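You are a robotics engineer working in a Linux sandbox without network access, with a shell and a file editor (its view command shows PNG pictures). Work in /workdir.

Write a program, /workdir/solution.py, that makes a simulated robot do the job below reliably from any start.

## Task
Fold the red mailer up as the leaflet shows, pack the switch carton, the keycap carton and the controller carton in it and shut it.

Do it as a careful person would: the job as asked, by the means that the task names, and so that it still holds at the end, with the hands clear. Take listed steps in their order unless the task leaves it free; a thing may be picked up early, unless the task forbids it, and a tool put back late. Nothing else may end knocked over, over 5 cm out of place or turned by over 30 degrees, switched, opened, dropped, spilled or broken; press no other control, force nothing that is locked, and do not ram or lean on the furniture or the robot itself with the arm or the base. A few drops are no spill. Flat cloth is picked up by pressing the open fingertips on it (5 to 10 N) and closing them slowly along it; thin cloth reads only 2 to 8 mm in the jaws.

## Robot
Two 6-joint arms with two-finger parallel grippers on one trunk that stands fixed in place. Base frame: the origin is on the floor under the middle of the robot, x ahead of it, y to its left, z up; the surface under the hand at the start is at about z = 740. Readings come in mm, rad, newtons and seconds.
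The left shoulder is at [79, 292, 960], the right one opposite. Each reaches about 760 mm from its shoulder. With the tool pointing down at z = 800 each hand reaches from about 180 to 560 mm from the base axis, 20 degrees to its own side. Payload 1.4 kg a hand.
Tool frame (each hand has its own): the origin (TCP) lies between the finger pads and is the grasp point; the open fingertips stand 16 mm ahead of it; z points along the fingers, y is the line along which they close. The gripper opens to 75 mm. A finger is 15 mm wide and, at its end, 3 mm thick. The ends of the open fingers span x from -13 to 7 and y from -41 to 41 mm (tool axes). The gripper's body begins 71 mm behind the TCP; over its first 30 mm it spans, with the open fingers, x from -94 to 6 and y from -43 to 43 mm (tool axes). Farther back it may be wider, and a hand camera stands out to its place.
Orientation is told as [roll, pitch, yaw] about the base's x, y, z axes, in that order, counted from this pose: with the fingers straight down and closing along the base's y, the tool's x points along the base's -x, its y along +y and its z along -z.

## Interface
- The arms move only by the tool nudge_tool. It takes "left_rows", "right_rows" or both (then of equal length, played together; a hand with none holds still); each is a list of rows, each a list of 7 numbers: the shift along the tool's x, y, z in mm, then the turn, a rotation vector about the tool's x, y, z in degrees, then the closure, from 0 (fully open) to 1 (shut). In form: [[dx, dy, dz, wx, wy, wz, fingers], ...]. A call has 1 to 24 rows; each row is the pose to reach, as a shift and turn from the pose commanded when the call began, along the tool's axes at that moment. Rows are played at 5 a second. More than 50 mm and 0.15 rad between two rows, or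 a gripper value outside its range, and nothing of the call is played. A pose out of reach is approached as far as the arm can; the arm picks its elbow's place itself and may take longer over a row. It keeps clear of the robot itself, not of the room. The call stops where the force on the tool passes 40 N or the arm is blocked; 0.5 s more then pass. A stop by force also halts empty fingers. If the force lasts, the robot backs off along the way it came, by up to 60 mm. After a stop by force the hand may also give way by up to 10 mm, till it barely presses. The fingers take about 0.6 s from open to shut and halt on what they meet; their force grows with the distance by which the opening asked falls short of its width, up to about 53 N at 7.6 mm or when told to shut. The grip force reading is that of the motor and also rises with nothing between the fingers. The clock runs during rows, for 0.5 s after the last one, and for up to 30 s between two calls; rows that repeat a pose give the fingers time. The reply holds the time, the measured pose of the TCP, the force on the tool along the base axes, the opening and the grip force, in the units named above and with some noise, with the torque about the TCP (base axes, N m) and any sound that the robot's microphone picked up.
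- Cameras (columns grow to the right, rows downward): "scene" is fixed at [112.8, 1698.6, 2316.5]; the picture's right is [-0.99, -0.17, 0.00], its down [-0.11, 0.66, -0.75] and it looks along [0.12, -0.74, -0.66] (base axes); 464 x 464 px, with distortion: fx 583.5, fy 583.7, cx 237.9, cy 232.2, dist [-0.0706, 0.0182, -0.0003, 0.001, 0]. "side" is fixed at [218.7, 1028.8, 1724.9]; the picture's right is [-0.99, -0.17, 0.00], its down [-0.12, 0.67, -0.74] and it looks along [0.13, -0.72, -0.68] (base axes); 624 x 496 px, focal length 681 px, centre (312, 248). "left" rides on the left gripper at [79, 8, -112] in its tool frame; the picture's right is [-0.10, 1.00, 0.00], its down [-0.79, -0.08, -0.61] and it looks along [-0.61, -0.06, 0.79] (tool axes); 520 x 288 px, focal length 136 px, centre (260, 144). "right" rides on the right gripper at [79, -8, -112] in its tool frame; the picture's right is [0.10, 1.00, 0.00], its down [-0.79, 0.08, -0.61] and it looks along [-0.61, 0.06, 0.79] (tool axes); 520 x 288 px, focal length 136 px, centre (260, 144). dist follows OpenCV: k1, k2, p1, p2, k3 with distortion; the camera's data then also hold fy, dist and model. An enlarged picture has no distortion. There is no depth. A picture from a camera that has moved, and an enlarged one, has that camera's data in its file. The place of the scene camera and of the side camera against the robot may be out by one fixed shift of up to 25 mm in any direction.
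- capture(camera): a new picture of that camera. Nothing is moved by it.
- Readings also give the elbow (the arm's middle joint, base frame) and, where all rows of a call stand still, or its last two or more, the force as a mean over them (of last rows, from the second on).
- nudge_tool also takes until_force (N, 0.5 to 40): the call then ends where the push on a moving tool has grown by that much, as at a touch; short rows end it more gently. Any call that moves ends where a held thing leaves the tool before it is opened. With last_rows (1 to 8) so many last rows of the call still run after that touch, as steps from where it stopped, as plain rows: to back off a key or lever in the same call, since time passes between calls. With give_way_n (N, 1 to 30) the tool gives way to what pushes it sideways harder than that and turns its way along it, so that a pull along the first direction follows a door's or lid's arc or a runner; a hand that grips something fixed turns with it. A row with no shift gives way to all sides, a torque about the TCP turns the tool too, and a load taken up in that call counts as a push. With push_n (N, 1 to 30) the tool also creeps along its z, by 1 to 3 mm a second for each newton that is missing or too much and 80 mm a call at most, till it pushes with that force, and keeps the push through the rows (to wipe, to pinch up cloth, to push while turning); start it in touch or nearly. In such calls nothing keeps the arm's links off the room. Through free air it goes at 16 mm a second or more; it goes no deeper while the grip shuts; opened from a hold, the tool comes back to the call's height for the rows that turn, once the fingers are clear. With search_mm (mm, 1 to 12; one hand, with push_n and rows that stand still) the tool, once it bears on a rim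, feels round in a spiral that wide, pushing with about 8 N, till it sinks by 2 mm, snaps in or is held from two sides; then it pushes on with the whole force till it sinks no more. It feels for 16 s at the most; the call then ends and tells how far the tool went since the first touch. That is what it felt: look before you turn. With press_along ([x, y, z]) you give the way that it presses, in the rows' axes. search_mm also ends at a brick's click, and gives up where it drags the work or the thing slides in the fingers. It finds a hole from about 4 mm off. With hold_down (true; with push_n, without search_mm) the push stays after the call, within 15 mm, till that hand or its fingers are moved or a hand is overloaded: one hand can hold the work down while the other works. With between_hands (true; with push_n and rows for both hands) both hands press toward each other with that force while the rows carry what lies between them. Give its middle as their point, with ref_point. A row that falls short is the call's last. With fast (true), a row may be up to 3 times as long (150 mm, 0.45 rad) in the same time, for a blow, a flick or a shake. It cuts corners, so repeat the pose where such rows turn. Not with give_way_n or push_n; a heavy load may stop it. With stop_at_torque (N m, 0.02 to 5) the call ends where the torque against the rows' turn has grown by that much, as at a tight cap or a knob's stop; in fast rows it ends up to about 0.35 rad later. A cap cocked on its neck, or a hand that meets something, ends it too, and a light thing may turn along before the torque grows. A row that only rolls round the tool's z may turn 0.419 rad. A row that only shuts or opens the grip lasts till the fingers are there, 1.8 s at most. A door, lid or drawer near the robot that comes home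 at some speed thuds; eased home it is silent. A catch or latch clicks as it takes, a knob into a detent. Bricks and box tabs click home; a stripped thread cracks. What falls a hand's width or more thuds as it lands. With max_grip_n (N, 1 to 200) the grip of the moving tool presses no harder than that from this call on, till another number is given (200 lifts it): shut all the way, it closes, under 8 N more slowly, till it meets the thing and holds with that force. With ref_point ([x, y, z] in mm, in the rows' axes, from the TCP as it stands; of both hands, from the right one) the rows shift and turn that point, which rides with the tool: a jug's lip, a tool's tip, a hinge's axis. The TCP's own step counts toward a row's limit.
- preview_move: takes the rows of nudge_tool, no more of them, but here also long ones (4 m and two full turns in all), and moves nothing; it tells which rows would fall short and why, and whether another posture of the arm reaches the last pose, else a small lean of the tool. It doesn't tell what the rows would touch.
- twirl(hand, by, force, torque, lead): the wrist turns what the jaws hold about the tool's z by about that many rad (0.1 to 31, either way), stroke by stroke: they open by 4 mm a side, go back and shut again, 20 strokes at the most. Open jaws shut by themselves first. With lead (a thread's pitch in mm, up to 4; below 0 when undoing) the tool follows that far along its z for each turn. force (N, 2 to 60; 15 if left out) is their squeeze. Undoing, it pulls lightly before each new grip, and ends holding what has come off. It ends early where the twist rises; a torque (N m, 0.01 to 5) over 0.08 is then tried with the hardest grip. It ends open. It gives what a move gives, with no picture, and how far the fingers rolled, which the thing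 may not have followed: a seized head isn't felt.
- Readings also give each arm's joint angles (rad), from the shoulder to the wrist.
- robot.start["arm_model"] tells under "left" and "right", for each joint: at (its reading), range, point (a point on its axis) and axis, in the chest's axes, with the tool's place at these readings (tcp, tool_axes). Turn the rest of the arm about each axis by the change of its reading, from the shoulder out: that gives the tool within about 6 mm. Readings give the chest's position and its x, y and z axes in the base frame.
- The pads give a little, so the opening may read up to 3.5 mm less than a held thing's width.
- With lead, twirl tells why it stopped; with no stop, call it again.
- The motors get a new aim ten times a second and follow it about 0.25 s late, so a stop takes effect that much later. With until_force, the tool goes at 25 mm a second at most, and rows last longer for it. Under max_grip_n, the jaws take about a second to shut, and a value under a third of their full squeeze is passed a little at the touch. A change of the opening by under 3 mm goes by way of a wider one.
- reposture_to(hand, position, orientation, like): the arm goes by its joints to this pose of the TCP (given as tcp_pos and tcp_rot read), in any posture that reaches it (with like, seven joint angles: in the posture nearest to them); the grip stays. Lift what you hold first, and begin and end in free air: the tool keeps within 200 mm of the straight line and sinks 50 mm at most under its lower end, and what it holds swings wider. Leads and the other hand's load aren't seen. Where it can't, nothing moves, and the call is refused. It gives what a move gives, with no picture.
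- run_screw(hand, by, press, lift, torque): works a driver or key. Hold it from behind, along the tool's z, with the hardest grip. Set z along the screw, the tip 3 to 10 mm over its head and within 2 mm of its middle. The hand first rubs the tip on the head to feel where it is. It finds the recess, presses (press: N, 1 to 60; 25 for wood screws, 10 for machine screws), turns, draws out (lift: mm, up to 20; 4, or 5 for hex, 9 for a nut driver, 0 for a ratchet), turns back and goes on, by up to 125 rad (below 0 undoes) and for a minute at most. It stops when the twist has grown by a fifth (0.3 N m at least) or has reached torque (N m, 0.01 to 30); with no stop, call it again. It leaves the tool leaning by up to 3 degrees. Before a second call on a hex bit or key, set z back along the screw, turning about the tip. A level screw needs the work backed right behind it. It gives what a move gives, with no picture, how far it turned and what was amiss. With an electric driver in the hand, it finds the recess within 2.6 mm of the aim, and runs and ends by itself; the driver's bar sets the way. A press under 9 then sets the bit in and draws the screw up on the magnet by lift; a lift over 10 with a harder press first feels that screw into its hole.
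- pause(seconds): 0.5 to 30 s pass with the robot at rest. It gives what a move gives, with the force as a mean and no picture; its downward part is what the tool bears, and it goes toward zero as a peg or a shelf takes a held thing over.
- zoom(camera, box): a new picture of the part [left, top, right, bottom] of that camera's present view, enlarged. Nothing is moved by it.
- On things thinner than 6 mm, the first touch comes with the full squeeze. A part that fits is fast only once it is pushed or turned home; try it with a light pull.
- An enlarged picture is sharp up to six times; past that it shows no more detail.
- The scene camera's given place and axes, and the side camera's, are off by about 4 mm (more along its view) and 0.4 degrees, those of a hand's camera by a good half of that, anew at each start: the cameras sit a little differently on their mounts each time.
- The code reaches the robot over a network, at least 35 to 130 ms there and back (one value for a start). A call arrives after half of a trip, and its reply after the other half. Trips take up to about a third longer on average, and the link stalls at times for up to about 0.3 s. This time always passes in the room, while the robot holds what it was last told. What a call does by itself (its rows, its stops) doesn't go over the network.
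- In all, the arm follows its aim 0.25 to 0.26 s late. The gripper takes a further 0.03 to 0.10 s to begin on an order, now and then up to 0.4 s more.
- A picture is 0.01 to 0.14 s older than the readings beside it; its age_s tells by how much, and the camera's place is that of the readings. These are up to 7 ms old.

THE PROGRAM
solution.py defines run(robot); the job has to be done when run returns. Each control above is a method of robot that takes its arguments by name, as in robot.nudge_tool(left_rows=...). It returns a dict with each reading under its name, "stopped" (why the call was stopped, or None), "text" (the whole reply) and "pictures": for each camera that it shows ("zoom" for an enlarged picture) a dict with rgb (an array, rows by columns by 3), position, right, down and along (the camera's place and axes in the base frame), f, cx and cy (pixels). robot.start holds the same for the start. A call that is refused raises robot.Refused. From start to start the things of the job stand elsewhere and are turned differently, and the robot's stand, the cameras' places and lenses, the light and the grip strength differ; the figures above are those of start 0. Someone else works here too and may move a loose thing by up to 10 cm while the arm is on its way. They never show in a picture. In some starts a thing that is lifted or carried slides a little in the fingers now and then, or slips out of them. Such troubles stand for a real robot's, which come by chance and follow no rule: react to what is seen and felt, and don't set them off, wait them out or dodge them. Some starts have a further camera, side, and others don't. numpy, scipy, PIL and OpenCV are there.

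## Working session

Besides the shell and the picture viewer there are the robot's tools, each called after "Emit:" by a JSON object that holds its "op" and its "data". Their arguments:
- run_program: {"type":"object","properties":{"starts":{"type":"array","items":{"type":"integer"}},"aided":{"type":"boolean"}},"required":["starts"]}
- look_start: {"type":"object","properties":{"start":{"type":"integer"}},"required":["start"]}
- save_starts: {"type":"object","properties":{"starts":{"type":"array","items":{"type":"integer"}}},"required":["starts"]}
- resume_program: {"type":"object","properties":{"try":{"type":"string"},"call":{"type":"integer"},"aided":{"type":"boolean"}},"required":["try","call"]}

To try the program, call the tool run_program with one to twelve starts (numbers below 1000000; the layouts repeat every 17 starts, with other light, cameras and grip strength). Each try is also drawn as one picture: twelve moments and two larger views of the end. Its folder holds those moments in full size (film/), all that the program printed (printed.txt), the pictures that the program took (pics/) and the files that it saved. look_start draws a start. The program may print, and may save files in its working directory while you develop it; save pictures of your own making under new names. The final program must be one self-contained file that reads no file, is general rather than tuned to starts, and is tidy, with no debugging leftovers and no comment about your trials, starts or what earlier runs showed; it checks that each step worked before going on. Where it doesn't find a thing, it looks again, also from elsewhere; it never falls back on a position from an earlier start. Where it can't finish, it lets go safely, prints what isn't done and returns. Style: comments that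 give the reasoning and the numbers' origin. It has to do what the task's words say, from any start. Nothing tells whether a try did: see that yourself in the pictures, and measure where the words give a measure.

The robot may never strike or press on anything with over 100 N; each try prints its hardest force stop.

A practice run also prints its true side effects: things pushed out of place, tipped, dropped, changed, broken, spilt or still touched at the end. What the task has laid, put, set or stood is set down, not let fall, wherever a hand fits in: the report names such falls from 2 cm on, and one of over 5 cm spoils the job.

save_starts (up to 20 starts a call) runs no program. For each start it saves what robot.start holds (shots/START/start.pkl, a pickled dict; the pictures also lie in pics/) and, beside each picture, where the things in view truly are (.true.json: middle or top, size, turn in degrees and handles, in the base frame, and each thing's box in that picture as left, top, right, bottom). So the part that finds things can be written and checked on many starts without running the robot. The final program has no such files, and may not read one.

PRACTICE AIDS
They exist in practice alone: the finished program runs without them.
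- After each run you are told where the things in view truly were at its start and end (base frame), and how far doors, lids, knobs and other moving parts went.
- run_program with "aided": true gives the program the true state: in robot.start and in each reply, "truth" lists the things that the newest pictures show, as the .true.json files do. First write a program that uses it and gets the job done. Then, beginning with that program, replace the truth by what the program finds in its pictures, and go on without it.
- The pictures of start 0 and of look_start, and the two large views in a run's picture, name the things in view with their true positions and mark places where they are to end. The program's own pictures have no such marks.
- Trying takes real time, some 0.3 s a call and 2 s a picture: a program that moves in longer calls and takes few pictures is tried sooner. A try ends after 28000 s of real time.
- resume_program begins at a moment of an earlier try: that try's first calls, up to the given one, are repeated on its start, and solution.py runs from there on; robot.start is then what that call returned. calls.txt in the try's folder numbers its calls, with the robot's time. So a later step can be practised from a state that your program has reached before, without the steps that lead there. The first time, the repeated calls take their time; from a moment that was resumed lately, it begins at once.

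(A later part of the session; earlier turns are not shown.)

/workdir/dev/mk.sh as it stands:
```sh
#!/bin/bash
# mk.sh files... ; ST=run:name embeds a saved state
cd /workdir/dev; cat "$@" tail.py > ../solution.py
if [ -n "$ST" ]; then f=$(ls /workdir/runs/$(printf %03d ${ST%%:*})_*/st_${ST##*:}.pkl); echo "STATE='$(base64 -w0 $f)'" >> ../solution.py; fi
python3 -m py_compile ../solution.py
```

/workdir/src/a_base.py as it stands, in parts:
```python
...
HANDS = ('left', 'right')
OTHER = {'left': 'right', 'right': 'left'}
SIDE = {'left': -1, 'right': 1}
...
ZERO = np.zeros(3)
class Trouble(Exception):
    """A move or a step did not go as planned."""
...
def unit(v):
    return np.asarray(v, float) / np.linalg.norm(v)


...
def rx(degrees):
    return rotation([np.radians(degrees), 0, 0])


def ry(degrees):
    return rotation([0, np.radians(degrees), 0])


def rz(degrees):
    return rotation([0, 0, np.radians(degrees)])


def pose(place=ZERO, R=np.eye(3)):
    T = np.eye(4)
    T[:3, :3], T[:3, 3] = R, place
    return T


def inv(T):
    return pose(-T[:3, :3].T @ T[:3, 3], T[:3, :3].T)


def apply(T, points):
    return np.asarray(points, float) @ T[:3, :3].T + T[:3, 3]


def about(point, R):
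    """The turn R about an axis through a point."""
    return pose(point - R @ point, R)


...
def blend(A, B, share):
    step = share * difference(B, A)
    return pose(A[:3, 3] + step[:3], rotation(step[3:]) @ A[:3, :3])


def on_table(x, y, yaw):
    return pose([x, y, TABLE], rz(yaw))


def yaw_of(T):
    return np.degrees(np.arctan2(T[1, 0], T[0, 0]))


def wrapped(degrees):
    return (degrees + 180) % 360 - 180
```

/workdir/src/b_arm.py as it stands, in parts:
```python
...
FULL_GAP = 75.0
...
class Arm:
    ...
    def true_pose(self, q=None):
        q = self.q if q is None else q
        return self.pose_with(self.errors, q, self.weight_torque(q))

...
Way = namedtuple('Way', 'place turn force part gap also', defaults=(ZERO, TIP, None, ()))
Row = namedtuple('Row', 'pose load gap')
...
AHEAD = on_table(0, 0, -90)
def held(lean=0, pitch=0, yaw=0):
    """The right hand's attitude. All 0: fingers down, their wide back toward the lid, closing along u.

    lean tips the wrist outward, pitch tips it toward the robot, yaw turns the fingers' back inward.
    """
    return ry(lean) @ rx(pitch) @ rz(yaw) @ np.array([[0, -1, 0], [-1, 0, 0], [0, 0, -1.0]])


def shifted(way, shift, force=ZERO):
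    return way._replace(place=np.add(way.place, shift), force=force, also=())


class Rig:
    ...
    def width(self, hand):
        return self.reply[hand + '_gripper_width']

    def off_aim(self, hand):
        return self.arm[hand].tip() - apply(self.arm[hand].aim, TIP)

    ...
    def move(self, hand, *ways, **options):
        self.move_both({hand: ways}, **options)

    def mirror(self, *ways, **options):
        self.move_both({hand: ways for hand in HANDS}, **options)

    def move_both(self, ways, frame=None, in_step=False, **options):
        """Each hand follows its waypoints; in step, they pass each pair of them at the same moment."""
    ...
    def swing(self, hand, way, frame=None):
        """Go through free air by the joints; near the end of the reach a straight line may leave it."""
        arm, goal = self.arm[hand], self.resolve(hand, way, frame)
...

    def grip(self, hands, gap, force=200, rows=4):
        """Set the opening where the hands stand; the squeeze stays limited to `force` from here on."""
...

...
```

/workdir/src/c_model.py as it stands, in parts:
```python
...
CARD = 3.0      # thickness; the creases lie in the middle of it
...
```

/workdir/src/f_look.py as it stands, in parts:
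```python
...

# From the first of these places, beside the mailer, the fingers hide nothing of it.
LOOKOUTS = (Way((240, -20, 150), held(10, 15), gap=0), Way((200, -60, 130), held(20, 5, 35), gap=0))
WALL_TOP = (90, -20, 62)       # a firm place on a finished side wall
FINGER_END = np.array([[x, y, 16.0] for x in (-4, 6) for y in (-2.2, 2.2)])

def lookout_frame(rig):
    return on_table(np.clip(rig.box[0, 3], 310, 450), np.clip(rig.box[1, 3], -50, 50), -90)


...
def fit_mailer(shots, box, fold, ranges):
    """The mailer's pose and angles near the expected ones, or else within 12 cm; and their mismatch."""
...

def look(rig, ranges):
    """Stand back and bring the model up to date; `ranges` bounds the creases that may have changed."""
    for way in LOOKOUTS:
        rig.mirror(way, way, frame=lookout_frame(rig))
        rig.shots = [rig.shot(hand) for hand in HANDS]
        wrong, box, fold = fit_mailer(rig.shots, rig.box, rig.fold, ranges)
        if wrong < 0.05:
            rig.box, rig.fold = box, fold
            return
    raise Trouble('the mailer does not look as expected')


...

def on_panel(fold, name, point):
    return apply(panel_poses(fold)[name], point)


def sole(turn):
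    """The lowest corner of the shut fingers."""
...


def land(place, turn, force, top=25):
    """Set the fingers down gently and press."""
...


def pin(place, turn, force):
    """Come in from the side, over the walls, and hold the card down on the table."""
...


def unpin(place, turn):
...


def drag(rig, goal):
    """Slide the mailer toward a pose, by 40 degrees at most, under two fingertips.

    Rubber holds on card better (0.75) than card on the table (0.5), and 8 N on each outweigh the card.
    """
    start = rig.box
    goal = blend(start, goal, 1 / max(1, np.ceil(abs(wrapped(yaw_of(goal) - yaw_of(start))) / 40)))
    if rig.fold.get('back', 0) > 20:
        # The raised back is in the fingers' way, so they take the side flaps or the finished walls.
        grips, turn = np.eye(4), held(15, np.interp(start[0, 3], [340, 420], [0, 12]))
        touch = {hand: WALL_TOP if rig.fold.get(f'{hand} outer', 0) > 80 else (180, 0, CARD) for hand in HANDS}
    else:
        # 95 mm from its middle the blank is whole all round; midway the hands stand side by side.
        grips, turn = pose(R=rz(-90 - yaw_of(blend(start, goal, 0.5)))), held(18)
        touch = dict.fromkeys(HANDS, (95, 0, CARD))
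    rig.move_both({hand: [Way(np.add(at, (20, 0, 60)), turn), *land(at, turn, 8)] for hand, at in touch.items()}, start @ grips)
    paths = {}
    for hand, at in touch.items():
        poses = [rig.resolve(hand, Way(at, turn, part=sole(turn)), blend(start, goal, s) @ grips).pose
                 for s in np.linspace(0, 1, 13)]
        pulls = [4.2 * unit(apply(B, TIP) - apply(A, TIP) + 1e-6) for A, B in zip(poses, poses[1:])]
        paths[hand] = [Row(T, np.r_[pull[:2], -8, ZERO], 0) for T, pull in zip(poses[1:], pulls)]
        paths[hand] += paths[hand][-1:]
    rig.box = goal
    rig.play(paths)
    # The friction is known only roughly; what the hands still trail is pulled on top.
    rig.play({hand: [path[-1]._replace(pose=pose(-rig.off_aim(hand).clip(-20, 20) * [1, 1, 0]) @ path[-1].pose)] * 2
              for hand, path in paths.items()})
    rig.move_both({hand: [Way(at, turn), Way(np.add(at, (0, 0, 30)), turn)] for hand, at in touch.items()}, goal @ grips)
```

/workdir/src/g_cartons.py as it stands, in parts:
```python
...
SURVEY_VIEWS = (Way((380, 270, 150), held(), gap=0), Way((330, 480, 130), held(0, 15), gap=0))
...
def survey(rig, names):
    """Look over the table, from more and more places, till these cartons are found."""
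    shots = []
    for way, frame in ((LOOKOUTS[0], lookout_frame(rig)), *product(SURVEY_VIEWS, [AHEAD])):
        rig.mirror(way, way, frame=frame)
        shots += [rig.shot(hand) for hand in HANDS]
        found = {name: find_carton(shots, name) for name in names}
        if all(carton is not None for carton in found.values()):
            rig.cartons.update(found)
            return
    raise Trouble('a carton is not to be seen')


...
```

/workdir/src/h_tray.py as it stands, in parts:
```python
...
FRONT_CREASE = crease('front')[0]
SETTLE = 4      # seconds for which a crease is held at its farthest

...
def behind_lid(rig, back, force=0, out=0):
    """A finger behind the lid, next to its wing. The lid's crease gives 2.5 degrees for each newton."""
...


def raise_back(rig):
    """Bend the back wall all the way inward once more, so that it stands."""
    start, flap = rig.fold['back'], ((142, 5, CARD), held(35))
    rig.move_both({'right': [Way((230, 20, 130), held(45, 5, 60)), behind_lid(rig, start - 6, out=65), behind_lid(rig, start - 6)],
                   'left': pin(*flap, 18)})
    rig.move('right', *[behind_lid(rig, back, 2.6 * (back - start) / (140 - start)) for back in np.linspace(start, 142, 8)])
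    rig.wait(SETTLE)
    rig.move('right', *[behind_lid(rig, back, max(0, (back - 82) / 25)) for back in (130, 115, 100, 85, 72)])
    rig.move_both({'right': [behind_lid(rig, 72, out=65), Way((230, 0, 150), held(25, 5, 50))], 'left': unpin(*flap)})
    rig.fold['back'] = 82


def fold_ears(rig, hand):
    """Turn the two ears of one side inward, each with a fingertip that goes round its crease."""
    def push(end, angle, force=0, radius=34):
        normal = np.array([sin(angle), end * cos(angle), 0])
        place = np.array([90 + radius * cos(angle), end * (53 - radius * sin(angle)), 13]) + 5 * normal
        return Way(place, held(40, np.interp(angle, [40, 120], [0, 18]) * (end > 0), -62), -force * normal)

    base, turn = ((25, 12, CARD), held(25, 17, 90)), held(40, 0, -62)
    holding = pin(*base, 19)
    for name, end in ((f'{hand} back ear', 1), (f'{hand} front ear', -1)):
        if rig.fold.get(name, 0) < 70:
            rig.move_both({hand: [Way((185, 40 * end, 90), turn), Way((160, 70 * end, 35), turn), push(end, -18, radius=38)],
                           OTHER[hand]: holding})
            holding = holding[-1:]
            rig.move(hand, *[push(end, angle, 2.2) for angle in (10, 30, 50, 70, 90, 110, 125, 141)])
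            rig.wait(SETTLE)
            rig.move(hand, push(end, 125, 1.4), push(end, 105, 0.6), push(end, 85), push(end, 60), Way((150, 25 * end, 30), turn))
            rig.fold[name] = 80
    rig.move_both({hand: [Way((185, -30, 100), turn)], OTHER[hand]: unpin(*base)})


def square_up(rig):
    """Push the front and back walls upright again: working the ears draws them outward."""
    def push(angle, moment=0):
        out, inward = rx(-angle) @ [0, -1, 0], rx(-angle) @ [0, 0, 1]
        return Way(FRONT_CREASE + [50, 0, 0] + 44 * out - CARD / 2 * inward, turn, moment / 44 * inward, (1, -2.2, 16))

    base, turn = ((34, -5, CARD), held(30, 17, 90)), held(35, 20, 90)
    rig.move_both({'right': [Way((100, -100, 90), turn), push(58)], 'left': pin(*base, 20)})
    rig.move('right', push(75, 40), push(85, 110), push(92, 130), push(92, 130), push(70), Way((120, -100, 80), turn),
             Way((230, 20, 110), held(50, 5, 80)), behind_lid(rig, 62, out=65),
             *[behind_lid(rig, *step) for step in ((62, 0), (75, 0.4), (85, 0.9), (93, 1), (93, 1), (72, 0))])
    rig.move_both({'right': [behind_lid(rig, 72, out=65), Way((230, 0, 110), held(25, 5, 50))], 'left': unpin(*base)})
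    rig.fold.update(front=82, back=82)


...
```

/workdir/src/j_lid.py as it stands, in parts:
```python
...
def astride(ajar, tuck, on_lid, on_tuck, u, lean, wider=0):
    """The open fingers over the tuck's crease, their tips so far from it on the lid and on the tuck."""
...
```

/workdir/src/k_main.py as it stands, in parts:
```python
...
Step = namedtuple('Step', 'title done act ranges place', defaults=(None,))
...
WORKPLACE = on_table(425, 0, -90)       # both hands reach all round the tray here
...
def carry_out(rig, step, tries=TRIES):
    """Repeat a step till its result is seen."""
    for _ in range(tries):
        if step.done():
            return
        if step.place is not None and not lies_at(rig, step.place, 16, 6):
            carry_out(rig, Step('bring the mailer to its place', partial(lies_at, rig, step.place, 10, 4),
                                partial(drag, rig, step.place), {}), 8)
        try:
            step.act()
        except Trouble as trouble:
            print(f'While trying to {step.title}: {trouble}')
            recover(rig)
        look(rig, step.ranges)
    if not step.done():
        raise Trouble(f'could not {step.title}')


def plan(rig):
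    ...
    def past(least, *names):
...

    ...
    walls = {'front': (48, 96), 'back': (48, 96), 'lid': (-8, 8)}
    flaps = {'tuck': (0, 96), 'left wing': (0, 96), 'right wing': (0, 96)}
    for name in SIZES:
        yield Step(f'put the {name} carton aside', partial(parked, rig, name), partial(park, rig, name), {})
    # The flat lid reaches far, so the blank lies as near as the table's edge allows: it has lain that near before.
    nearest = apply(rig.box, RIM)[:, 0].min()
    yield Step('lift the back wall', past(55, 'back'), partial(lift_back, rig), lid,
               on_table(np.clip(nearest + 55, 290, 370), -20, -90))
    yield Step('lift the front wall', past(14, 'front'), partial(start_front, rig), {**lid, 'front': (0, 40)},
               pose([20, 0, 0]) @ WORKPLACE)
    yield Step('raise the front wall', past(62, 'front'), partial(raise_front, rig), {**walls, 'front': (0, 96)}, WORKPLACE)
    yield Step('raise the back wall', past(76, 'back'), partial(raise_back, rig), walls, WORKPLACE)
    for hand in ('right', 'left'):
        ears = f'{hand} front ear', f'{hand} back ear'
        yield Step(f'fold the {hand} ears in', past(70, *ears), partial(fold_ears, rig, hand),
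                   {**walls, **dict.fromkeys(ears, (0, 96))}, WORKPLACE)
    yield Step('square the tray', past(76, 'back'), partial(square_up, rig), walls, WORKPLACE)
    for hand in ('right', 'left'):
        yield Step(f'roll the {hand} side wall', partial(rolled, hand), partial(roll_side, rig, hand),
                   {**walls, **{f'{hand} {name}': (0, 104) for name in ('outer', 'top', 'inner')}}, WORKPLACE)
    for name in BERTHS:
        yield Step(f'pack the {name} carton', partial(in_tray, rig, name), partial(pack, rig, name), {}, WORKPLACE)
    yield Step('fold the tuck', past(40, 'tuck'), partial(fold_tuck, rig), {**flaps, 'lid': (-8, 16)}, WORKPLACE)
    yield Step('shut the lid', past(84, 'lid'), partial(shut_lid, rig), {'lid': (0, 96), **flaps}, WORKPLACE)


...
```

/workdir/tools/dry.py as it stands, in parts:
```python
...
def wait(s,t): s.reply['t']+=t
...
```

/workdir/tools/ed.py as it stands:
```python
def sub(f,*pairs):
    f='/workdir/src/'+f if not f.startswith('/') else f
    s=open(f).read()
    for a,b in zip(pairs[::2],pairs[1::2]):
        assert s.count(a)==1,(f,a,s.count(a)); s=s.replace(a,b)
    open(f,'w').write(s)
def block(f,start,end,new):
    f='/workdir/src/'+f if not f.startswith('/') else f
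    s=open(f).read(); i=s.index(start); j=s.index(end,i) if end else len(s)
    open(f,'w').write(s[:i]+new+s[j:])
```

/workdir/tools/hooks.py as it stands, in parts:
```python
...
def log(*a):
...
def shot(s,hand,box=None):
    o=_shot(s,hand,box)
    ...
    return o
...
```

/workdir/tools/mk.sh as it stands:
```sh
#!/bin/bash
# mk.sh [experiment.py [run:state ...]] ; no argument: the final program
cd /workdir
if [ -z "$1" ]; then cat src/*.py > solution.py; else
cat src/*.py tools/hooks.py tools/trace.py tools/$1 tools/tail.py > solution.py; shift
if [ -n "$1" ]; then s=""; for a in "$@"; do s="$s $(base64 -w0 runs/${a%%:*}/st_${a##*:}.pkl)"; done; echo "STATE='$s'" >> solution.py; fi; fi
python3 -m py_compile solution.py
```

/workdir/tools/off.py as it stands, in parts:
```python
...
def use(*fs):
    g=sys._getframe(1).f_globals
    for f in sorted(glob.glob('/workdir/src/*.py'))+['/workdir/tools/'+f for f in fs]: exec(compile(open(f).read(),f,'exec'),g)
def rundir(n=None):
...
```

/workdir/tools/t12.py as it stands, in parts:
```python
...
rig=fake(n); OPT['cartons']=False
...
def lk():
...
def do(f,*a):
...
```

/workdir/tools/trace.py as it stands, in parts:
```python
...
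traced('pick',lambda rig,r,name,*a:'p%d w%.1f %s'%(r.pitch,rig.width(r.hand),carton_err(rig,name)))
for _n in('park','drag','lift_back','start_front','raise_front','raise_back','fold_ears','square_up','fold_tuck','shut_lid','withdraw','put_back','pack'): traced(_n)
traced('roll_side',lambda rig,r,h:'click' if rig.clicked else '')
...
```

```bash
cd /workdir/tools; cat > /tmp/e1.py <<'EOF'
import sys; sys.path.insert(0,'/workdir/tools')
from ed import *
block('f_look.py','# From the first of these','FINGER_END','''# From beside the mailer the fingers hide nothing of it. From there, though, the front wall and its
# ears stand before other card; from farther back they show against the table.
BESIDE = Way((240, -20, 150), held(10, 15), gap=0)
FARTHER_BACK = Way((200, 90, 80), held(20, 0, 55), gap=0)
WALL_TOP = (90, -20, 62)       # a firm place on a finished side wall
''')
sub('f_look.py','np.clip(rig.box[0, 3], 310, 450)','np.clip(rig.box[0, 3], 310, 430)')
block('f_look.py','def look(rig','def on_panel','''def shots_from(rig, way, frame):
    rig.mirror(way, way, frame=frame)
    return [rig.shot(hand) for hand in HANDS]


def look(rig, ranges):
    """Stand back and bring the model up to date; `ranges` bounds the creases that may have changed."""
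    frame = lookout_frame(rig)
    rig.shots = shots_from(rig, BESIDE, frame)
    if 'front' in ranges:
        rig.shots += shots_from(rig, FARTHER_BACK, frame)
        rig.mirror(BESIDE, frame=frame)
    wrong, box, fold = fit_mailer(rig.shots, rig.box, rig.fold, ranges)
    if wrong > 0.05:
        # Look again from above and let every crease that has been worked take any angle.
        rig.shots += shots_from(rig, shifted(BESIDE, (-20, -30, 60)), frame)
        rig.mirror(BESIDE, frame=frame)
        wrong, box, fold = fit_mailer(rig.shots, box, fold, {**dict.fromkeys(rig.fold, (0, 104)), **ranges})
    if wrong > 0.1:
        raise Trouble('the mailer does not look as expected')
    rig.box, rig.fold = box, fold


def withdraw(rig):
    """After a mishap: let go and back out along the fingers. The hand that pinches thin card
    goes last, so that the mailer does not come along with the other one."""
    for hand in sorted(HANDS, key=rig.width, reverse=True):
        gap = min(rig.width(hand) + 30, FULL_GAP) if rig.width(hand) > 1.5 else 0
        here = Row(rig.arm[hand].true_pose(), np.zeros(6), gap)
        for rows in ([here] * 4, [here._replace(pose=here.pose @ pose([0, 0, -80]))]):
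            with suppress(Trouble):     # the swing below starts from wherever the hand has got to
                rig.move(hand, *rows, max_grip_n=200)
    for hand in HANDS:
        rig.swing(hand, BESIDE._replace(gap=None), lookout_frame(rig))


''')
block('f_look.py','def drag(rig',None,'''def drag(rig, goal):
    """Slide the mailer toward a pose, by 40 degrees at most, under two fingertips.

    They hold on the card only a little better than the card on the table (0.5), so it may take several goes.
    """
    start, press = rig.box, 8
    askew = wrapped(yaw_of(start) + 90)
    goal = blend(start, goal, 1 / max(1, np.ceil(abs(askew) / 40)))
    turn, paths = held(15, np.interp(min(start[0, 3], goal[0, 3]), [340, 420], [0, 12])), {}
    for hand in HANDS:
        if abs(askew) > 50:
            # 95 mm from its middle the flat blank is whole all round; midway the hands stand side by side.
            spot = rz(np.copysign(20, askew) - askew) @ [95 * SIDE[hand], 0, CARD]
        else:
            spot = np.multiply(WALL_TOP if rig.fold.get(f'{hand} outer', 0) > 80 else (180, 0, CARD), (SIDE[hand], 1, 1))
        paths[hand] = [apply(inv(AHEAD) @ blend(start, goal, s), spot) * [SIDE[hand], 1, 1] for s in np.linspace(0, 1, 9)]
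    rig.move_both({hand: [Way(path[0] + [20, 0, 60], turn), *land(path[0], turn, press)] for hand, path in paths.items()}, AHEAD)
    rig.box = goal
    rig.move_both({hand: [Way(b, turn, press * (0.52 * unit(b - a + 1e-6) - [0, 0, 1]), sole(turn)) for a, b in zip(path, path[1:])]
                   for hand, path in paths.items()}, AHEAD, in_step=True)
    rig.move_both({hand: [Way(path[-1] + [0, 0, z], turn) for z in (0, 30)] for hand, path in paths.items()}, AHEAD)


''')
sub('g_cartons.py','''((LOOKOUTS[0], lookout_frame(rig)), *product(SURVEY_VIEWS, [AHEAD])):
        rig.mirror(way, way, frame=frame)
        shots += [rig.shot(hand) for hand in HANDS]
''','''((BESIDE, lookout_frame(rig)), *product(SURVEY_VIEWS, [AHEAD])):
        shots += shots_from(rig, way, frame)
''')
block('h_tray.py','def raise_back','def fold_ears','''def raise_back(rig):
    """Bend the back wall all the way inward once more, and for long: it has to rest at over 82 degrees,
    or the corners of its ears stand in the way of the side walls."""
    start, flap = rig.fold['back'], ((142, 5, CARD), held(35))
    rig.move_both({'right': [Way((230, 20, 130), held(45, 5, 60)), behind_lid(rig, start - 6, out=65), behind_lid(rig, start - 6)],
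                   'left': pin(*flap, 18)})
    for holds in BACK_HOLDS:
        rig.move('right', *[behind_lid(rig, back, 2.6 * (back - start) / (140 - start)) for back in np.linspace(start, 142, 8)])
        for hold in holds:
            rig.wait(hold)
        rig.move('right', *[behind_lid(rig, back, max(0, (back - 82) / 25)) for back in (130, 115, 100, 85, 72)])
    rig.move_both({'right': [behind_lid(rig, 72, out=65), Way((230, 0, 150), held(25, 5, 50))], 'left': unpin(*flap)})
    rig.fold['back'] = 82


''')
block('h_tray.py','def square_up',None,'''# While one hand works on a side flap, the other one has the front wall between its fingers.
FRONT_GRIP = Way((55, -54, 38), rx(4) @ held(30, 0, 90))
FRONT_PRESSED = Way((55, -53, 38), held(30, 0, 90), (0, 0, -14))
FLAP_V, FLAP_TURN = -8, held(55, 26)


def take_front(rig, hand):
    """Take the front wall with the other hand, while this one waits beside its flap."""
    rig.move_both({OTHER[hand]: [shifted(FRONT_GRIP, (35, -8, 75))._replace(gap=42), shifted(FRONT_GRIP, (10, -4, 28)), FRONT_GRIP],
                   hand: [Way((255, FLAP_V, 50), FLAP_TURN, gap=0)]})
    rig.grip([OTHER[hand]], 0, 30)


def leave_front(rig, hand):
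    rig.move(OTHER[hand], FRONT_GRIP, FRONT_GRIP._replace(gap=30), shifted(FRONT_GRIP, (10, -2, 28)),
             shifted(FRONT_GRIP, (35, -8, 75)), max_grip_n=200)


def follow_front(rig, hand):
    """The tray slides sideways a little under the work; the hand that holds it tells how far."""
    rig.box = pose(rig.off_aim(OTHER[hand]) * [0, 1, 0]) @ rig.box


def under_flap(angle, force=2):
    """A finger on the outer wall's part of a side flap."""
    out, inward = ry(-angle) @ [1, 0, 0], ry(-angle) @ [0, 0, 1]
    return Way([93, FLAP_V, CARD / 2] + 44 * out - 3.5 * inward, FLAP_TURN, force * (inward - 0.35 * out))


def start_flap(rig, hand):
    """Tip the tray by 7 degrees to get a finger under a side flap, and bend the flap so that it stays up."""
    def at(u, z, force=ZERO):
        return Way((u, FLAP_V, z), FLAP_TURN, force)

    tipped = about(np.array([150, 0, 0]), ry(7))
    take_front(rig, hand)
    rig.move_both({hand: [at(245, 15)] * 2,
                   OTHER[hand]: [Way(apply(tipped, FRONT_GRIP.place) + [0, 0, 5], tipped[:3, :3] @ FRONT_GRIP.turn)]})
    rig.move(hand, at(195, 9))
    rig.move_both({hand: [at(190, 20)],
                   OTHER[hand]: [shifted(FRONT_GRIP, (0, 0, 3)), shifted(FRONT_GRIP, ZERO, (0, 0, -3)), FRONT_PRESSED]})
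    rig.move(hand, at(180, 30, (-0.7, 0, 0.5)), at(155, 36, (-1, 0, 0.3)), under_flap(50), under_flap(65), under_flap(70),
             under_flap(45, 1), at(165, 15), at(250, 25), at(255, 80))
    leave_front(rig, hand)
    rig.fold[f'{hand} outer'] = 30


def roll_side(rig, hand):
    """Raise one side flap, roll it over the ears and press it down inside till its tabs click."""
    def straddle(upper, lower, force):
        """One finger bends the inner wall, the other one keeps the outer wall up (90 N mm) against that."""
        upper, lower = (np.array([u, FLAP_V, z]) for u, z in (upper, lower))
        span = upper - lower
        gap, keep = np.linalg.norm(span), max(0, (90 + np.cross(upper - [93, 0, CARD / 2], force)[1]) / lower[2])
        return Way(upper, held(np.degrees(np.arctan2(span[2], -span[0])), 26), force, (1, gap / 2, 16), gap,
                   [((-keep, 0, 0), (1, -gap / 2, 16))])

    def rolled(angle, low):
        top = np.array([np.interp(angle, [0, 90], [93, 86]), 0, np.interp(angle, [0, 90], [66, 60])])
        out, inward = ry(-angle) @ [0, 0, 1], ry(-angle) @ [-1, 0, 0]
        return straddle((top + 42 * out - np.interp(angle, [45, 150], [3.5, 1.5]) * inward)[::2], (95, low), 2.6 * inward)

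    take_front(rig, hand)
    # Every jolt draws the back wall outward, so it is pushed upright just before its ear is covered.
    beside_lid = Way((240, 20, 110), held(50, 5, 80))
    rig.move_both({OTHER[hand]: [shifted(FRONT_GRIP, ZERO, (0, 0, -3)), FRONT_PRESSED],
                   hand: [Way((255, FLAP_V, 90), FLAP_TURN), beside_lid]})
    rig.move(hand, behind_lid(rig, 62, out=65),
             *[behind_lid(rig, *step) for step in ((62, 0), (75, 0.4), (85, 0.9), (93, 1.2), (93, 1.2), (86, 0.5), (80, 0), (72, 0))],
             behind_lid(rig, 72, out=65), beside_lid, Way((255, FLAP_V, 70), FLAP_TURN), Way((240, FLAP_V, 15), FLAP_TURN))
    rig.move(hand, Way((165, FLAP_V, 15), FLAP_TURN), under_flap(35, 1), *map(under_flap, (50, 65, 80, 88)))
    follow_front(rig, hand)
    rig.move(hand, straddle((96, 102), (130, 50), (-1, 0, 0)), straddle((80, 101), (113, 48), (-1.5, 0, -0.5)),
             *[rolled(*step) for step in ((45, 42), (70, 42), (90, 42), (110, 40), (130, 32))])
    # The fingers end astride the double wall and squeeze it. Leaning inward, they shear the inner wall down.
    astride, rig.clicked = Way((89.6, FLAP_V + 6, 14), held(0, 26)), False
    rig.move(hand, rolled(150, 25), *[shifted(astride, (-7.6, 0, -1), (-1, 0, -down))._replace(gap=25) for down in (4, 1.5)])
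    rig.move(hand, *[astride._replace(gap=0)] * 3, max_grip_n=20)
    for lean, down in ((0, 10), (-4, 20), (-8, 24), (-12, 24), (-16, 24)):
        if not rig.clicked:
            rig.move(hand, Way(astride.place, held(lean, 26), (0, 0, -down)))
    rig.move(hand, astride, astride._replace(gap=26), shifted(astride, (0, -28, 66)), Way((130, -50, 110), held(10, 20)))
    leave_front(rig, hand)
    rig.fold.update({f'{hand} {name}': angle for name, angle in
                     (('outer', 90), ('top', 81), ('inner', 99), ('front ear', 90), ('back ear', 90))})


''')
sub('h_tray.py','SETTLE = 4 ','BACK_HOLDS = [[30]]\nSETTLE = 4 ')
sub('k_main.py','''    yield Step('square the tray', past(76, 'back'), partial(square_up, rig), walls, WORKPLACE)
    for hand in ('right', 'left'):
''','''    for hand in ('right', 'left'):
        yield Step(f'lift the {hand} flap', past(15, f'{hand} outer'), partial(start_flap, rig, hand),
                   {'back': (48, 96), f'{hand} outer': (0, 48)}, WORKPLACE)
''','partial(drag, rig, step.place), {}), 8)','partial(drag, rig, step.place), {}), 14)',
'''{**lid, 'front': (0, 40)},
               pose([20, 0, 0]) @ WORKPLACE)''','''{**lid, 'front': (0, 40)}, WORKPLACE)''')
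sub('/workdir/tools/trace.py',"'square_up',","'start_flap',")
EOF
python3 /tmp/e1.py; grep -n LOOKOUTS ../src/*; cat t12.py dry.py
```

```text
from dry import *
import sys
n=int(sys.argv[1]) if len(sys.argv)>1 else 3
rig=fake(n); OPT['cartons']=False
Rig.width=lambda s,h:s.arm[h].gap if s.arm[h].gap else 30
def lk():
    rig.mirror(LOOKOUTS[0],frame=lookout_frame(rig))
rig.box=on_table(330,-20,-90); lk()
def do(f,*a):
    t=rig.reply['t']; print('==',f.__name__,*a); f(rig,*a); lk(); print('   t',round(rig.reply['t']-t))
do(lift_back); rig.fold['back']=38; do(lift_back)
do(drag,on_table(445,0,-90)); do(start_front); do(raise_front); do(raise_back); do(fold_ears,'right'); do(fold_ears,'left'); do(square_up)
do(roll_side,'right'); do(roll_side,'left')
rig.fold.update(front=90,back=83)
def pick(rig,name,p):
    h=hand_for(rig.cartons[name]); rig.swing(h,grip_on(25,0,60,75),rig.cartons[name]); rig.move(h,grip_on(25,0,0,40),grip_on(25,0,LOW),frame=rig.cartons[name]); rig.carrying=Taken(h,name,rig.cartons[name],25); return rig.carrying
import dry; dry.pick=pick
rig.cartons={'switch':on_table(480,375,-90),'keycap':on_table(480,-375,-90),'controller':on_table(370,-375,-90)}
for k in BERTHS: do(pack,k)
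do(fold_tuck); do(shut_lid)
"""Perfect tracking with clearance notes. import and call fake(start)."""
from off import *
use('hooks.py')
os.makedirs('/tmp/dry',exist_ok=True); os.chdir('/tmp/dry')
def hand_points(open_=0.):
    s=np.array([0,6,12,17,24,32,40,48,54,60,64,68,70]); back=np.interp(s,[0,17,32,48,60,68],[-4,-18,-30,-46,-67,-92]); th=np.interp(s,[0,13,29,49,70],[2.2,4.8,8.3,17.5,26])
    F=[];T=[]
    for si,b,t in zip(s,back,th):
        for x in np.linspace(b,6,6):
            for y in(open_/2,open_/2+t):
                for sg in(-1,1): (T if si<15 else F).append([x,sg*y,16-si])
    rails=[[x,y,z] for x in np.linspace(-94,6,7) for y in np.linspace(-43,43,7) for z in(-71,-94)]
    return [('tip',np.array(T),0),('fin',np.array(F),0),('rail',np.array(rails),0),('motor',np.array([[-44,0,z] for z in(-100,-120,-140,-160)]),30),
      ('cam',np.array([[x,0,-122] for x in(20,45,70)]),7),('cam',np.array([[88,0,-122]]),19)]
def arm_points(a,T,open_=0.):
    q,e=a.chain.inverse(T,a.q_aim); F,J,P=a.chain.forward(q); ax=J[3:,4]
    out=[(n,apply(T,p),r) for n,p,r in hand_points(open_)]
    out+=[('m5',np.array([P[4]+ax*k for k in(40,20,0,-22)]),32),('wrist',np.array([P[3],(P[3]+P[4])/2]),38),('fore',np.linspace(P[3],P[2],8),32)]
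    return out,q
def poly_dist(Y,pl):
    a=pl; b=np.roll(pl,-1,0); t=b-a; D=Y[:,None,:2]-a; s=np.clip((D*t).sum(2)/((t*t).sum(1)+1e-9),0,1)
    d=np.linalg.norm(D-s[...,None]*t,axis=2).min(1)
    cr=((a[:,1]>Y[:,1:2])!=(b[:,1]>Y[:,1:2]))&(D[...,0]<t[:,0]*D[...,1]/(t[:,1]+1e-12))
    return np.hypot(np.where(cr.sum(1)%2,0,d),Y[:,2]-1.5)-1.5
PL={n:p.outline[:,:2] for n,p in PANELS.items()}
LINK=('m5','wrist','fore')
OPT=dict(card=True,quiet=False,notes=[],skip=())
def play(s,paths,**kw):
    n=max(len(p) for p in paths.values()); worst={}; PP={k:inv(s.box@P) for k,P in panel_poses(s.fold).items()}
    def note(k,d,lim,i):
        if d<lim and d<worst.get(k,(1e9,))[0] and not any(x in k for x in OPT['skip']): worst[k]=(d,i)
    A={h:arm_points(s.arm[h],s.arm[h].aim,s.arm[h].gap)[0] for h in HANDS}
    C={h:arm_points(s.arm[h],s.arm[h].command)[0] for h in HANDS}
    for i in range(n):
        for h,p in paths.items():
            a=s.arm[h]; row=p[min(i,len(p)-1)]; a.gap=row.gap
            try: a.plan(row.pose,row.load)
            except Trouble: print('   UNREACHABLE',h,i,apply(row.pose,TIP).round()); raise
            a.q=a.q_aim; C[h],qc=arm_points(a,a.command)
            note(h[0]+'.STRAIN',-np.degrees(np.abs(qc-a.q).max()),-11.5,i)
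            m=np.degrees(np.minimum(qc-a.chain.low,a.chain.high-qc)); note('%s.j%d'%(h[0],m.argmin()+1),m.min(),6,i)
            A[h]=arm_points(a,row.pose,a.gap)[0]
            for part,X,r in A[h]:
                if part!='tip' and OPT['card']:
                    for k,I in PP.items(): note('%s.%s-%s'%(h[0],part,short(k)),poly_dist(apply(I,X),PL[k]).min()-r,3 if part=='fin' else 8,i)
                for k,T in (s.cartons.items() if OPT.get('cartons',True) else ()):
                    D=np.maximum(np.abs(apply(inv(T),X)-[0,0,9])-[40,20,10],0); note('%s.%s-%s'%(h[0],part,k),np.linalg.norm(D,axis=1).min()-r,8,i)
                note('%s.%s-table'%(h[0],part),X[:,2].min()-r-TABLE,-.7 if part=='tip' else 4,i)
                D=np.maximum(np.abs(X[:,[0,2]]-[0,823])-[160,27],0); note('%s.%s-shelf'%(h[0],part),np.linalg.norm(D,axis=1).min()-r,10,i)
            for part,X,r in C[h]:
                D=np.maximum(np.abs(X[:,[0,2]]-[0,800])-[160,50],0); note('CMD %s.%s-shelf'%(h[0],part),np.linalg.norm(D,axis=1).min()-r,15,i)
                D=np.c_[X[:,0]-60,np.abs(X[:,1])-300,np.maximum(X[:,2]-1000,0)]; note('CMD %s.%s-shoulder'%(h[0],part),np.linalg.norm(D,axis=1).min()-r,75,i)
        for (p,X,r),(_,X2,_) in zip(A['left'],C['left']):
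            for (q,Y,t),(_,Y2,_) in zip(A['right'],C['right']):
                note('hands',np.linalg.norm(X[:,None]-Y,axis=2).min()-r-t,12,i)
                if (p in LINK and q in LINK+('motor','rail')) or (q in LINK and p in('motor','rail')):
                    note('LINKS '+p+'/'+q,np.linalg.norm(X2[:,None]-Y2,axis=2).min()-r-t,(10 if 'rail' in(p,q) else 25),i)
    s.reply['t']+=n*.2+.6*np.ceil(n/24)
    if worst:
        f=sys._getframe(1)
        while os.path.basename(f.f_code.co_filename) in('b_arm.py','dry.py'): f=f.f_back
        msg='   %s:%d [%d rows] '%(f.f_code.co_name,f.f_lineno,n)+', '.join('%s %.0f@%d'%(k,*v) for k,v in worst.items()); OPT['notes'].append(msg)
        if not OPT['quiet']: print(msg)
Rig.play=play
def wait(s,t): s.reply['t']+=t
Rig.wait=wait
class FakeRobot:
    class Refused(Exception): pass
def fake(n=3):
    r=FakeRobot(); r.start=pickle.load(open('/workdir/shots/%d/start.pkl'%n,'rb')); rig=Rig(r); rig.reply=dict(rig.reply)
    t=pickle.load(open('/workdir/dev/truth.pkl','rb'))[n]; m=t['red mailer']; rig.box=on_table(*m['centre'][:2],m['yaw']); rig.truth=t
    return rig
def state(path,n=3):
    global STATE
    STATE=base64.b64encode(open('/workdir/runs/'+path,'rb').read()); r=FakeRobot(); r.start=pickle.load(open('/workdir/shots/%d/start.pkl'%n,'rb')); r.start={'text':''}; rig=restore(r); rig.reply={'t':0}; return rig
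```

```bash
cd /workdir/tools; cat > /tmp/e2.py <<'EOF'
import sys; sys.path.insert(0,'/workdir/tools')
from ed import *
block('h_tray.py','def follow_front','def under_flap','')
sub('h_tray.py','    follow_front(rig, hand)\n','')
sub('/workdir/tools/t12.py','rig.mirror(LOOKOUTS[0],frame=lookout_frame(rig))','rig.mirror(BESIDE,frame=lookout_frame(rig))\n    if "front" in rig.fold: rig.mirror(FARTHER_BACK,BESIDE,shifted(BESIDE,(-20,-30,60)),BESIDE,frame=lookout_frame(rig))',
'on_table(445,0,-90)','on_table(425,0,-90)','; do(square_up)','',"do(roll_side,'right'); do(roll_side,'left')","do(start_flap,'right'); do(roll_side,'right'); do(start_flap,'left'); do(roll_side,'left')",
"rig.box=on_table(330,-20,-90); lk()","""rig.box=on_table(390,-100,30); rig.mirror(BESIDE,frame=lookout_frame(rig))
for B in (on_table(390,-100,30),on_table(365,-48,-29),on_table(351,-39,-43),on_table(309,-25,-76),on_table(363,6,-132),on_table(280,-50,-65),on_table(262,40,-91),on_table(336,47,-117)):
    print(B[:2,3],yaw_of(B)); rig.box=B; drag(rig,on_table(300,-20,-90)); lk()
rig.box=on_table(330,-20,-90); lk()""")
EOF
python3 /tmp/e2.py; python3 t12.py 2>&1 | cut -c1-260
```

```text
[ 390. -100.] 29.999999999999996
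[365. -48.] -29.000000000000004
[351. -39.] -43.0
   drag:120 [15 rows] CMD l.cam-shelf -1@13, l.cam-shelf 8@10
   drag:122 [9 rows] l.cam-shelf 8@0, CMD l.cam-shelf -6@7
   drag:124 [4 rows] l.cam-shelf 8@0, CMD l.cam-shelf 0@0
[309. -25.] -76.0
   drag:120 [12 rows] CMD l.cam-shelf 2@11
   drag:122 [9 rows] CMD l.cam-shelf 7@0
[363.   6.] -132.0
   drag:120 [15 rows] CMD r.cam-shelf 0@13, r.cam-shelf 8@10
   drag:122 [9 rows] r.cam-shelf 8@0, CMD r.cam-shelf -3@4
   drag:124 [4 rows] CMD r.cam-shelf 9@0
[280. -50.] -65.0
   drag:120 [13 rows] CMD l.cam-shelf 0@12, l.cam-shelf 8@10
   drag:122 [9 rows] l.cam-shelf 8@0, CMD l.cam-shelf -7@3
[262.  40.] -91.0
   drag:120 [12 rows] CMD l.cam-shelf 3@11, CMD r.cam-shelf -0@11, r.cam-shelf 9@9
   drag:122 [9 rows] CMD l.cam-shelf 9@0, r.cam-shelf 9@0, CMD r.cam-shelf -0@0
[336.  47.] -117.0
   drag:120 [13 rows] CMD r.cam-shelf -1@12, r.cam-shelf 8@10
   drag:122 [9 rows] r.cam-shelf 8@0, CMD r.cam-shelf -3@1
== lift_back
   t 42
== lift_back
   lift_back:56 [17 rows] r.fin-rw 3@1
   t 20
== drag [[ 6.123234e-17  1.000000e+00  0.000000e+00  4.250000e+02]
 [-1.000000e+00  6.123234e-17  0.000000e+00  0.000000e+00]
 [ 0.000000e+00  0.000000e+00  1.000000e+00  7.400000e+02]
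 [ 0.000000e+00  0.000000e+00  0.000000e+00  1.000000e+00]]
   t 8
== start_front
   start_front:75 [24 rows] l.STRAIN -12@23
   start_front:77 [2 rows] r.fin-rw -1@0
   start_front:79 [7 rows] r.fin-rw 3@0
   start_front:84 [5 rows] r.fin-rw -1@1
   start_front:85 [2 rows] r.fin-rw -1@0
   start_front:86 [7 rows] r.fin-rw -1@0
   t 30
== raise_front
   raise_front:105 [15 rows] r.fin-front 1@0
   t 27
== raise_back
   raise_back:124 [18 rows] r.fin-rw 1@17
   raise_back:127 [8 rows] r.fin-rw -1@0
   raise_back:130 [8 rows] r.fin-rw -1@7
   t 49
== fold_ears right
   fold_ears:149 [9 rows] r.fin-rbe -1@1
   fold_ears:149 [9 rows] r.fin-rfe -1@0, r.fin-ri 2@5
   fold_ears:151 [6 rows] r.fin-ri 2@0
   t 35
== fold_ears left
   fold_ears:149 [9 rows] l.fin-lbe -1@1
   fold_ears:149 [9 rows] l.fin-lfe -1@0, l.fin-li 2@5
   fold_ears:151 [6 rows] l.fin-li 2@0
   t 35
== start_flap right
   take_front:166 [4 rows] l.fin-front 0@0
   start_flap:187 [3 rows] l.fin-front -0@0
   start_flap:190 [6 rows] l.fin-front -1@5
   leave_front:170 [9 rows] l.fin-front -1@0
   t 24
== roll_side right
   take_front:166 [4 rows] l.fin-front 0@0
   roll_side:216 [16 rows] l.fin-front -1@3
   roll_side:218 [35 rows] r.fin-rw -1@7
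   roll_side:221 [9 rows] r.fin-ri -1@3, r.fin-ro -0@4, r.fin-rt 0@4, r.rail-ri -1@8
   roll_side:222 [20 rows] r.rail-ri 1@0, r.fin-ri -1@5, r.fin-rfe -1@19
   roll_side:226 [5 rows] r.fin-rfe -1@0, r.fin-rbe 1@3
   roll_side:227 [5 rows] r.fin-rfe -1@2, r.fin-rbe -0@1
   roll_side:230 [2 rows] r.fin-rfe -1@0, r.fin-rbe 0@0
   roll_side:230 [3 rows] r.fin-rfe -1@1, r.fin-rbe 1@0
   roll_side:230 [2 rows] r.fin-rfe -1@0
   roll_side:230 [1 rows] r.fin-rfe -1@0
   roll_side:230 [1 rows] r.fin-rfe 1@0, hands 8@0
   roll_side:231 [15 rows] r.fin-rfe -1@6, r.fin-rbe -0@8
   leave_front:170 [9 rows] l.fin-front -1@0
   t 47
== start_flap left
   take_front:166 [4 rows] r.fin-front 0@0
   start_flap:187 [3 rows] r.fin-front -0@0
   start_flap:190 [6 rows] r.fin-front -1@5
   leave_front:170 [9 rows] r.fin-front -1@0
   t 24
== roll_side left
   take_front:166 [4 rows] r.fin-front 0@0
   roll_side:216 [16 rows] r.fin-front -1@3
   roll_side:218 [35 rows] l.fin-lw -1@7
   roll_side:221 [9 rows] l.fin-li -1@3, l.fin-lo -0@4, l.fin-lt 0@4, l.rail-li -1@8
   roll_side:222 [20 rows] l.rail-li 1@0, l.fin-li -1@5, l.fin-lfe -1@19
   roll_side:226 [5 rows] l.fin-lfe -1@0, l.fin-lbe 1@3
   roll_side:227 [5 rows] l.fin-lfe -1@2, l.fin-lbe -0@1
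   roll_side:230 [2 rows] l.fin-lfe -1@0, l.fin-lbe 0@0
   roll_side:230 [3 rows] l.fin-lfe -1@1, l.fin-lbe 1@0
   roll_side:230 [2 rows] l.fin-lfe -1@0
   roll_side:230 [1 rows] l.fin-lfe -1@0
   roll_side:230 [1 rows] l.fin-lfe 1@0, hands 8@0
   roll_side:231 [15 rows] l.fin-lfe -1@6, l.fin-lbe -0@8
   leave_front:170 [9 rows] r.fin-front -1@0
   t 47
== pack switch
   pack:26 [4 rows] l.fin-lt 1@0, l.fin-li 1@0
   t 21
== pack controller
   t 22
== pack keycap
   pack:26 [4 rows] r.fin-rt 1@0, r.fin-ri 1@0
   t 21
== fold_tuck
   fold_tuck:22 [4 rows] l.fin-lw -2@0, r.fin-tuck -2@0
   fold_tuck:25 [18 rows] r.fin-tuck -1@1, l.fin-lw -1@12, r.j4 6@17
   fold_tuck:29 [7 rows] l.fin-lw -2@4
   t 26
== shut_lid
   shut_lid:77 [4 rows] l.fin-lw -2@0, r.fin-rw -1@0
   shut_lid:78 [16 rows] l.fin-lw -1@1, r.fin-rw -0@0
   shut_lid:85 [28 rows] l.fin-tuck -1@23, l.rail-tuck 3@26
   shut_lid:89 [12 rows] l.fin-tuck -1@1, l.rail-tuck -1@1
   shut_lid:91 [9 rows] r.fin-rw 3@4
   shut_lid:93 [13 rows] l.rail-tuck 1@1, l.fin-tuck -1@1
   shut_lid:99 [9 rows] r.fin-rw 3@0
   t 51
```

```bash
cd /workdir/tools; cat > /tmp/e3.py <<'EOF'
import sys; sys.path.insert(0,'/workdir/tools')
from ed import *
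block('f_look.py','def drag(rig',None,'''def drag(rig, goal):
    """Slide the mailer toward a pose, by 40 degrees at most, under two fingertips.

    They hold on the card only a little better than the card on the table (0.5), so it may take several goes.
    """
    start, press = rig.box, 8
    askew = wrapped(yaw_of(start) + 90)
    goal = blend(start, goal, 1 / max(1, np.ceil(abs(askew) / 40)))
    down, along, up = {}, {}, {}
    for hand in HANDS:
        mirrored = np.array([SIDE[hand], 1, 1])
        if abs(askew) > 50:
            # 95 mm from its middle the flat blank is whole all round; midway the hands stand side by side.
            spot = rz(np.copysign(20, askew) - askew) @ (mirrored * (95, 0, CARD))
        else:
            spot = mirrored * (WALL_TOP if rig.fold.get(f'{hand} outer', 0) > 80 else (180, 0, CARD))
        path = np.array([mirrored * apply(inv(AHEAD) @ blend(start, goal, s), spot) for s in np.linspace(0, 1, 9)])
        # Near the robot the wrist leans away from it, for the camera's sake; far from it, toward it.
        turn = held(15, np.interp(path[:, 1].min(), [230, 330, 420], [-16, 0, 12]))
        down[hand] = [Way(path[0] + [20, 0, 60], turn), *land(path[0], turn, press)]
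        along[hand] = [Way(b, turn, press * (0.52 * unit(b - a + 1e-6) - [0, 0, 1]), sole(turn)) for a, b in zip(path, path[1:])]
        up[hand] = [Way(path[-1] + [0, 0, z], turn) for z in (0, 30)]
    rig.move_both(down, AHEAD)
    rig.box = goal
    rig.move_both(along, AHEAD, in_step=True)
    rig.move_both(up, AHEAD)


''')
EOF
python3 /tmp/e3.py; python3 t12.py 2>&1 | cut -c1-260 | head -24
cat > x3.py <<'EOF'
_run0=run
def run(robot):
    global BACK_HOLDS
    m=[e for e in robot.start['truth'] if e['name']=='red mailer'][0]['centre']
    L={3:(313,25),8:(336,47),12:(363,6),5:(402,-94)}
    n=min(L,key=lambda k:np.hypot(L[k][0]-m[0],L[k][1]-m[1]))
    BACK_HOLDS={3:[[30]],8:[[30,30]],12:[[4],[4],[4]],5:[[15],[15]]}[n]; log('variant',BACK_HOLDS)
    _run0(robot)
EOF
./mk.sh x3.py
```

```text
[ 390. -100.] 29.999999999999996
[365. -48.] -29.000000000000004
[351. -39.] -43.0
   drag:126 [15 rows] CMD l.cam-shelf 13@13
   drag:128 [9 rows] CMD l.cam-shelf 12@1
[309. -25.] -76.0
[363.   6.] -132.0
[280. -50.] -65.0
   drag:126 [13 rows] CMD l.cam-shelf 14@12
   drag:128 [9 rows] CMD l.cam-shelf 10@1
[262.  40.] -91.0
[336.  47.] -117.0
== lift_back
   t 42
== lift_back
   lift_back:56 [17 rows] r.fin-rw 3@1
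   t 20
== drag [[ 6.123234e-17  1.000000e+00  0.000000e+00  4.250000e+02]
 [-1.000000e+00  6.123234e-17  0.000000e+00  0.000000e+00]
 [ 0.000000e+00  0.000000e+00  1.000000e+00  7.400000e+02]
 [ 0.000000e+00  0.000000e+00  0.000000e+00  1.000000e+00]]
   t 8
== start_front
   start_front:75 [24 rows] l.STRAIN -12@23
```

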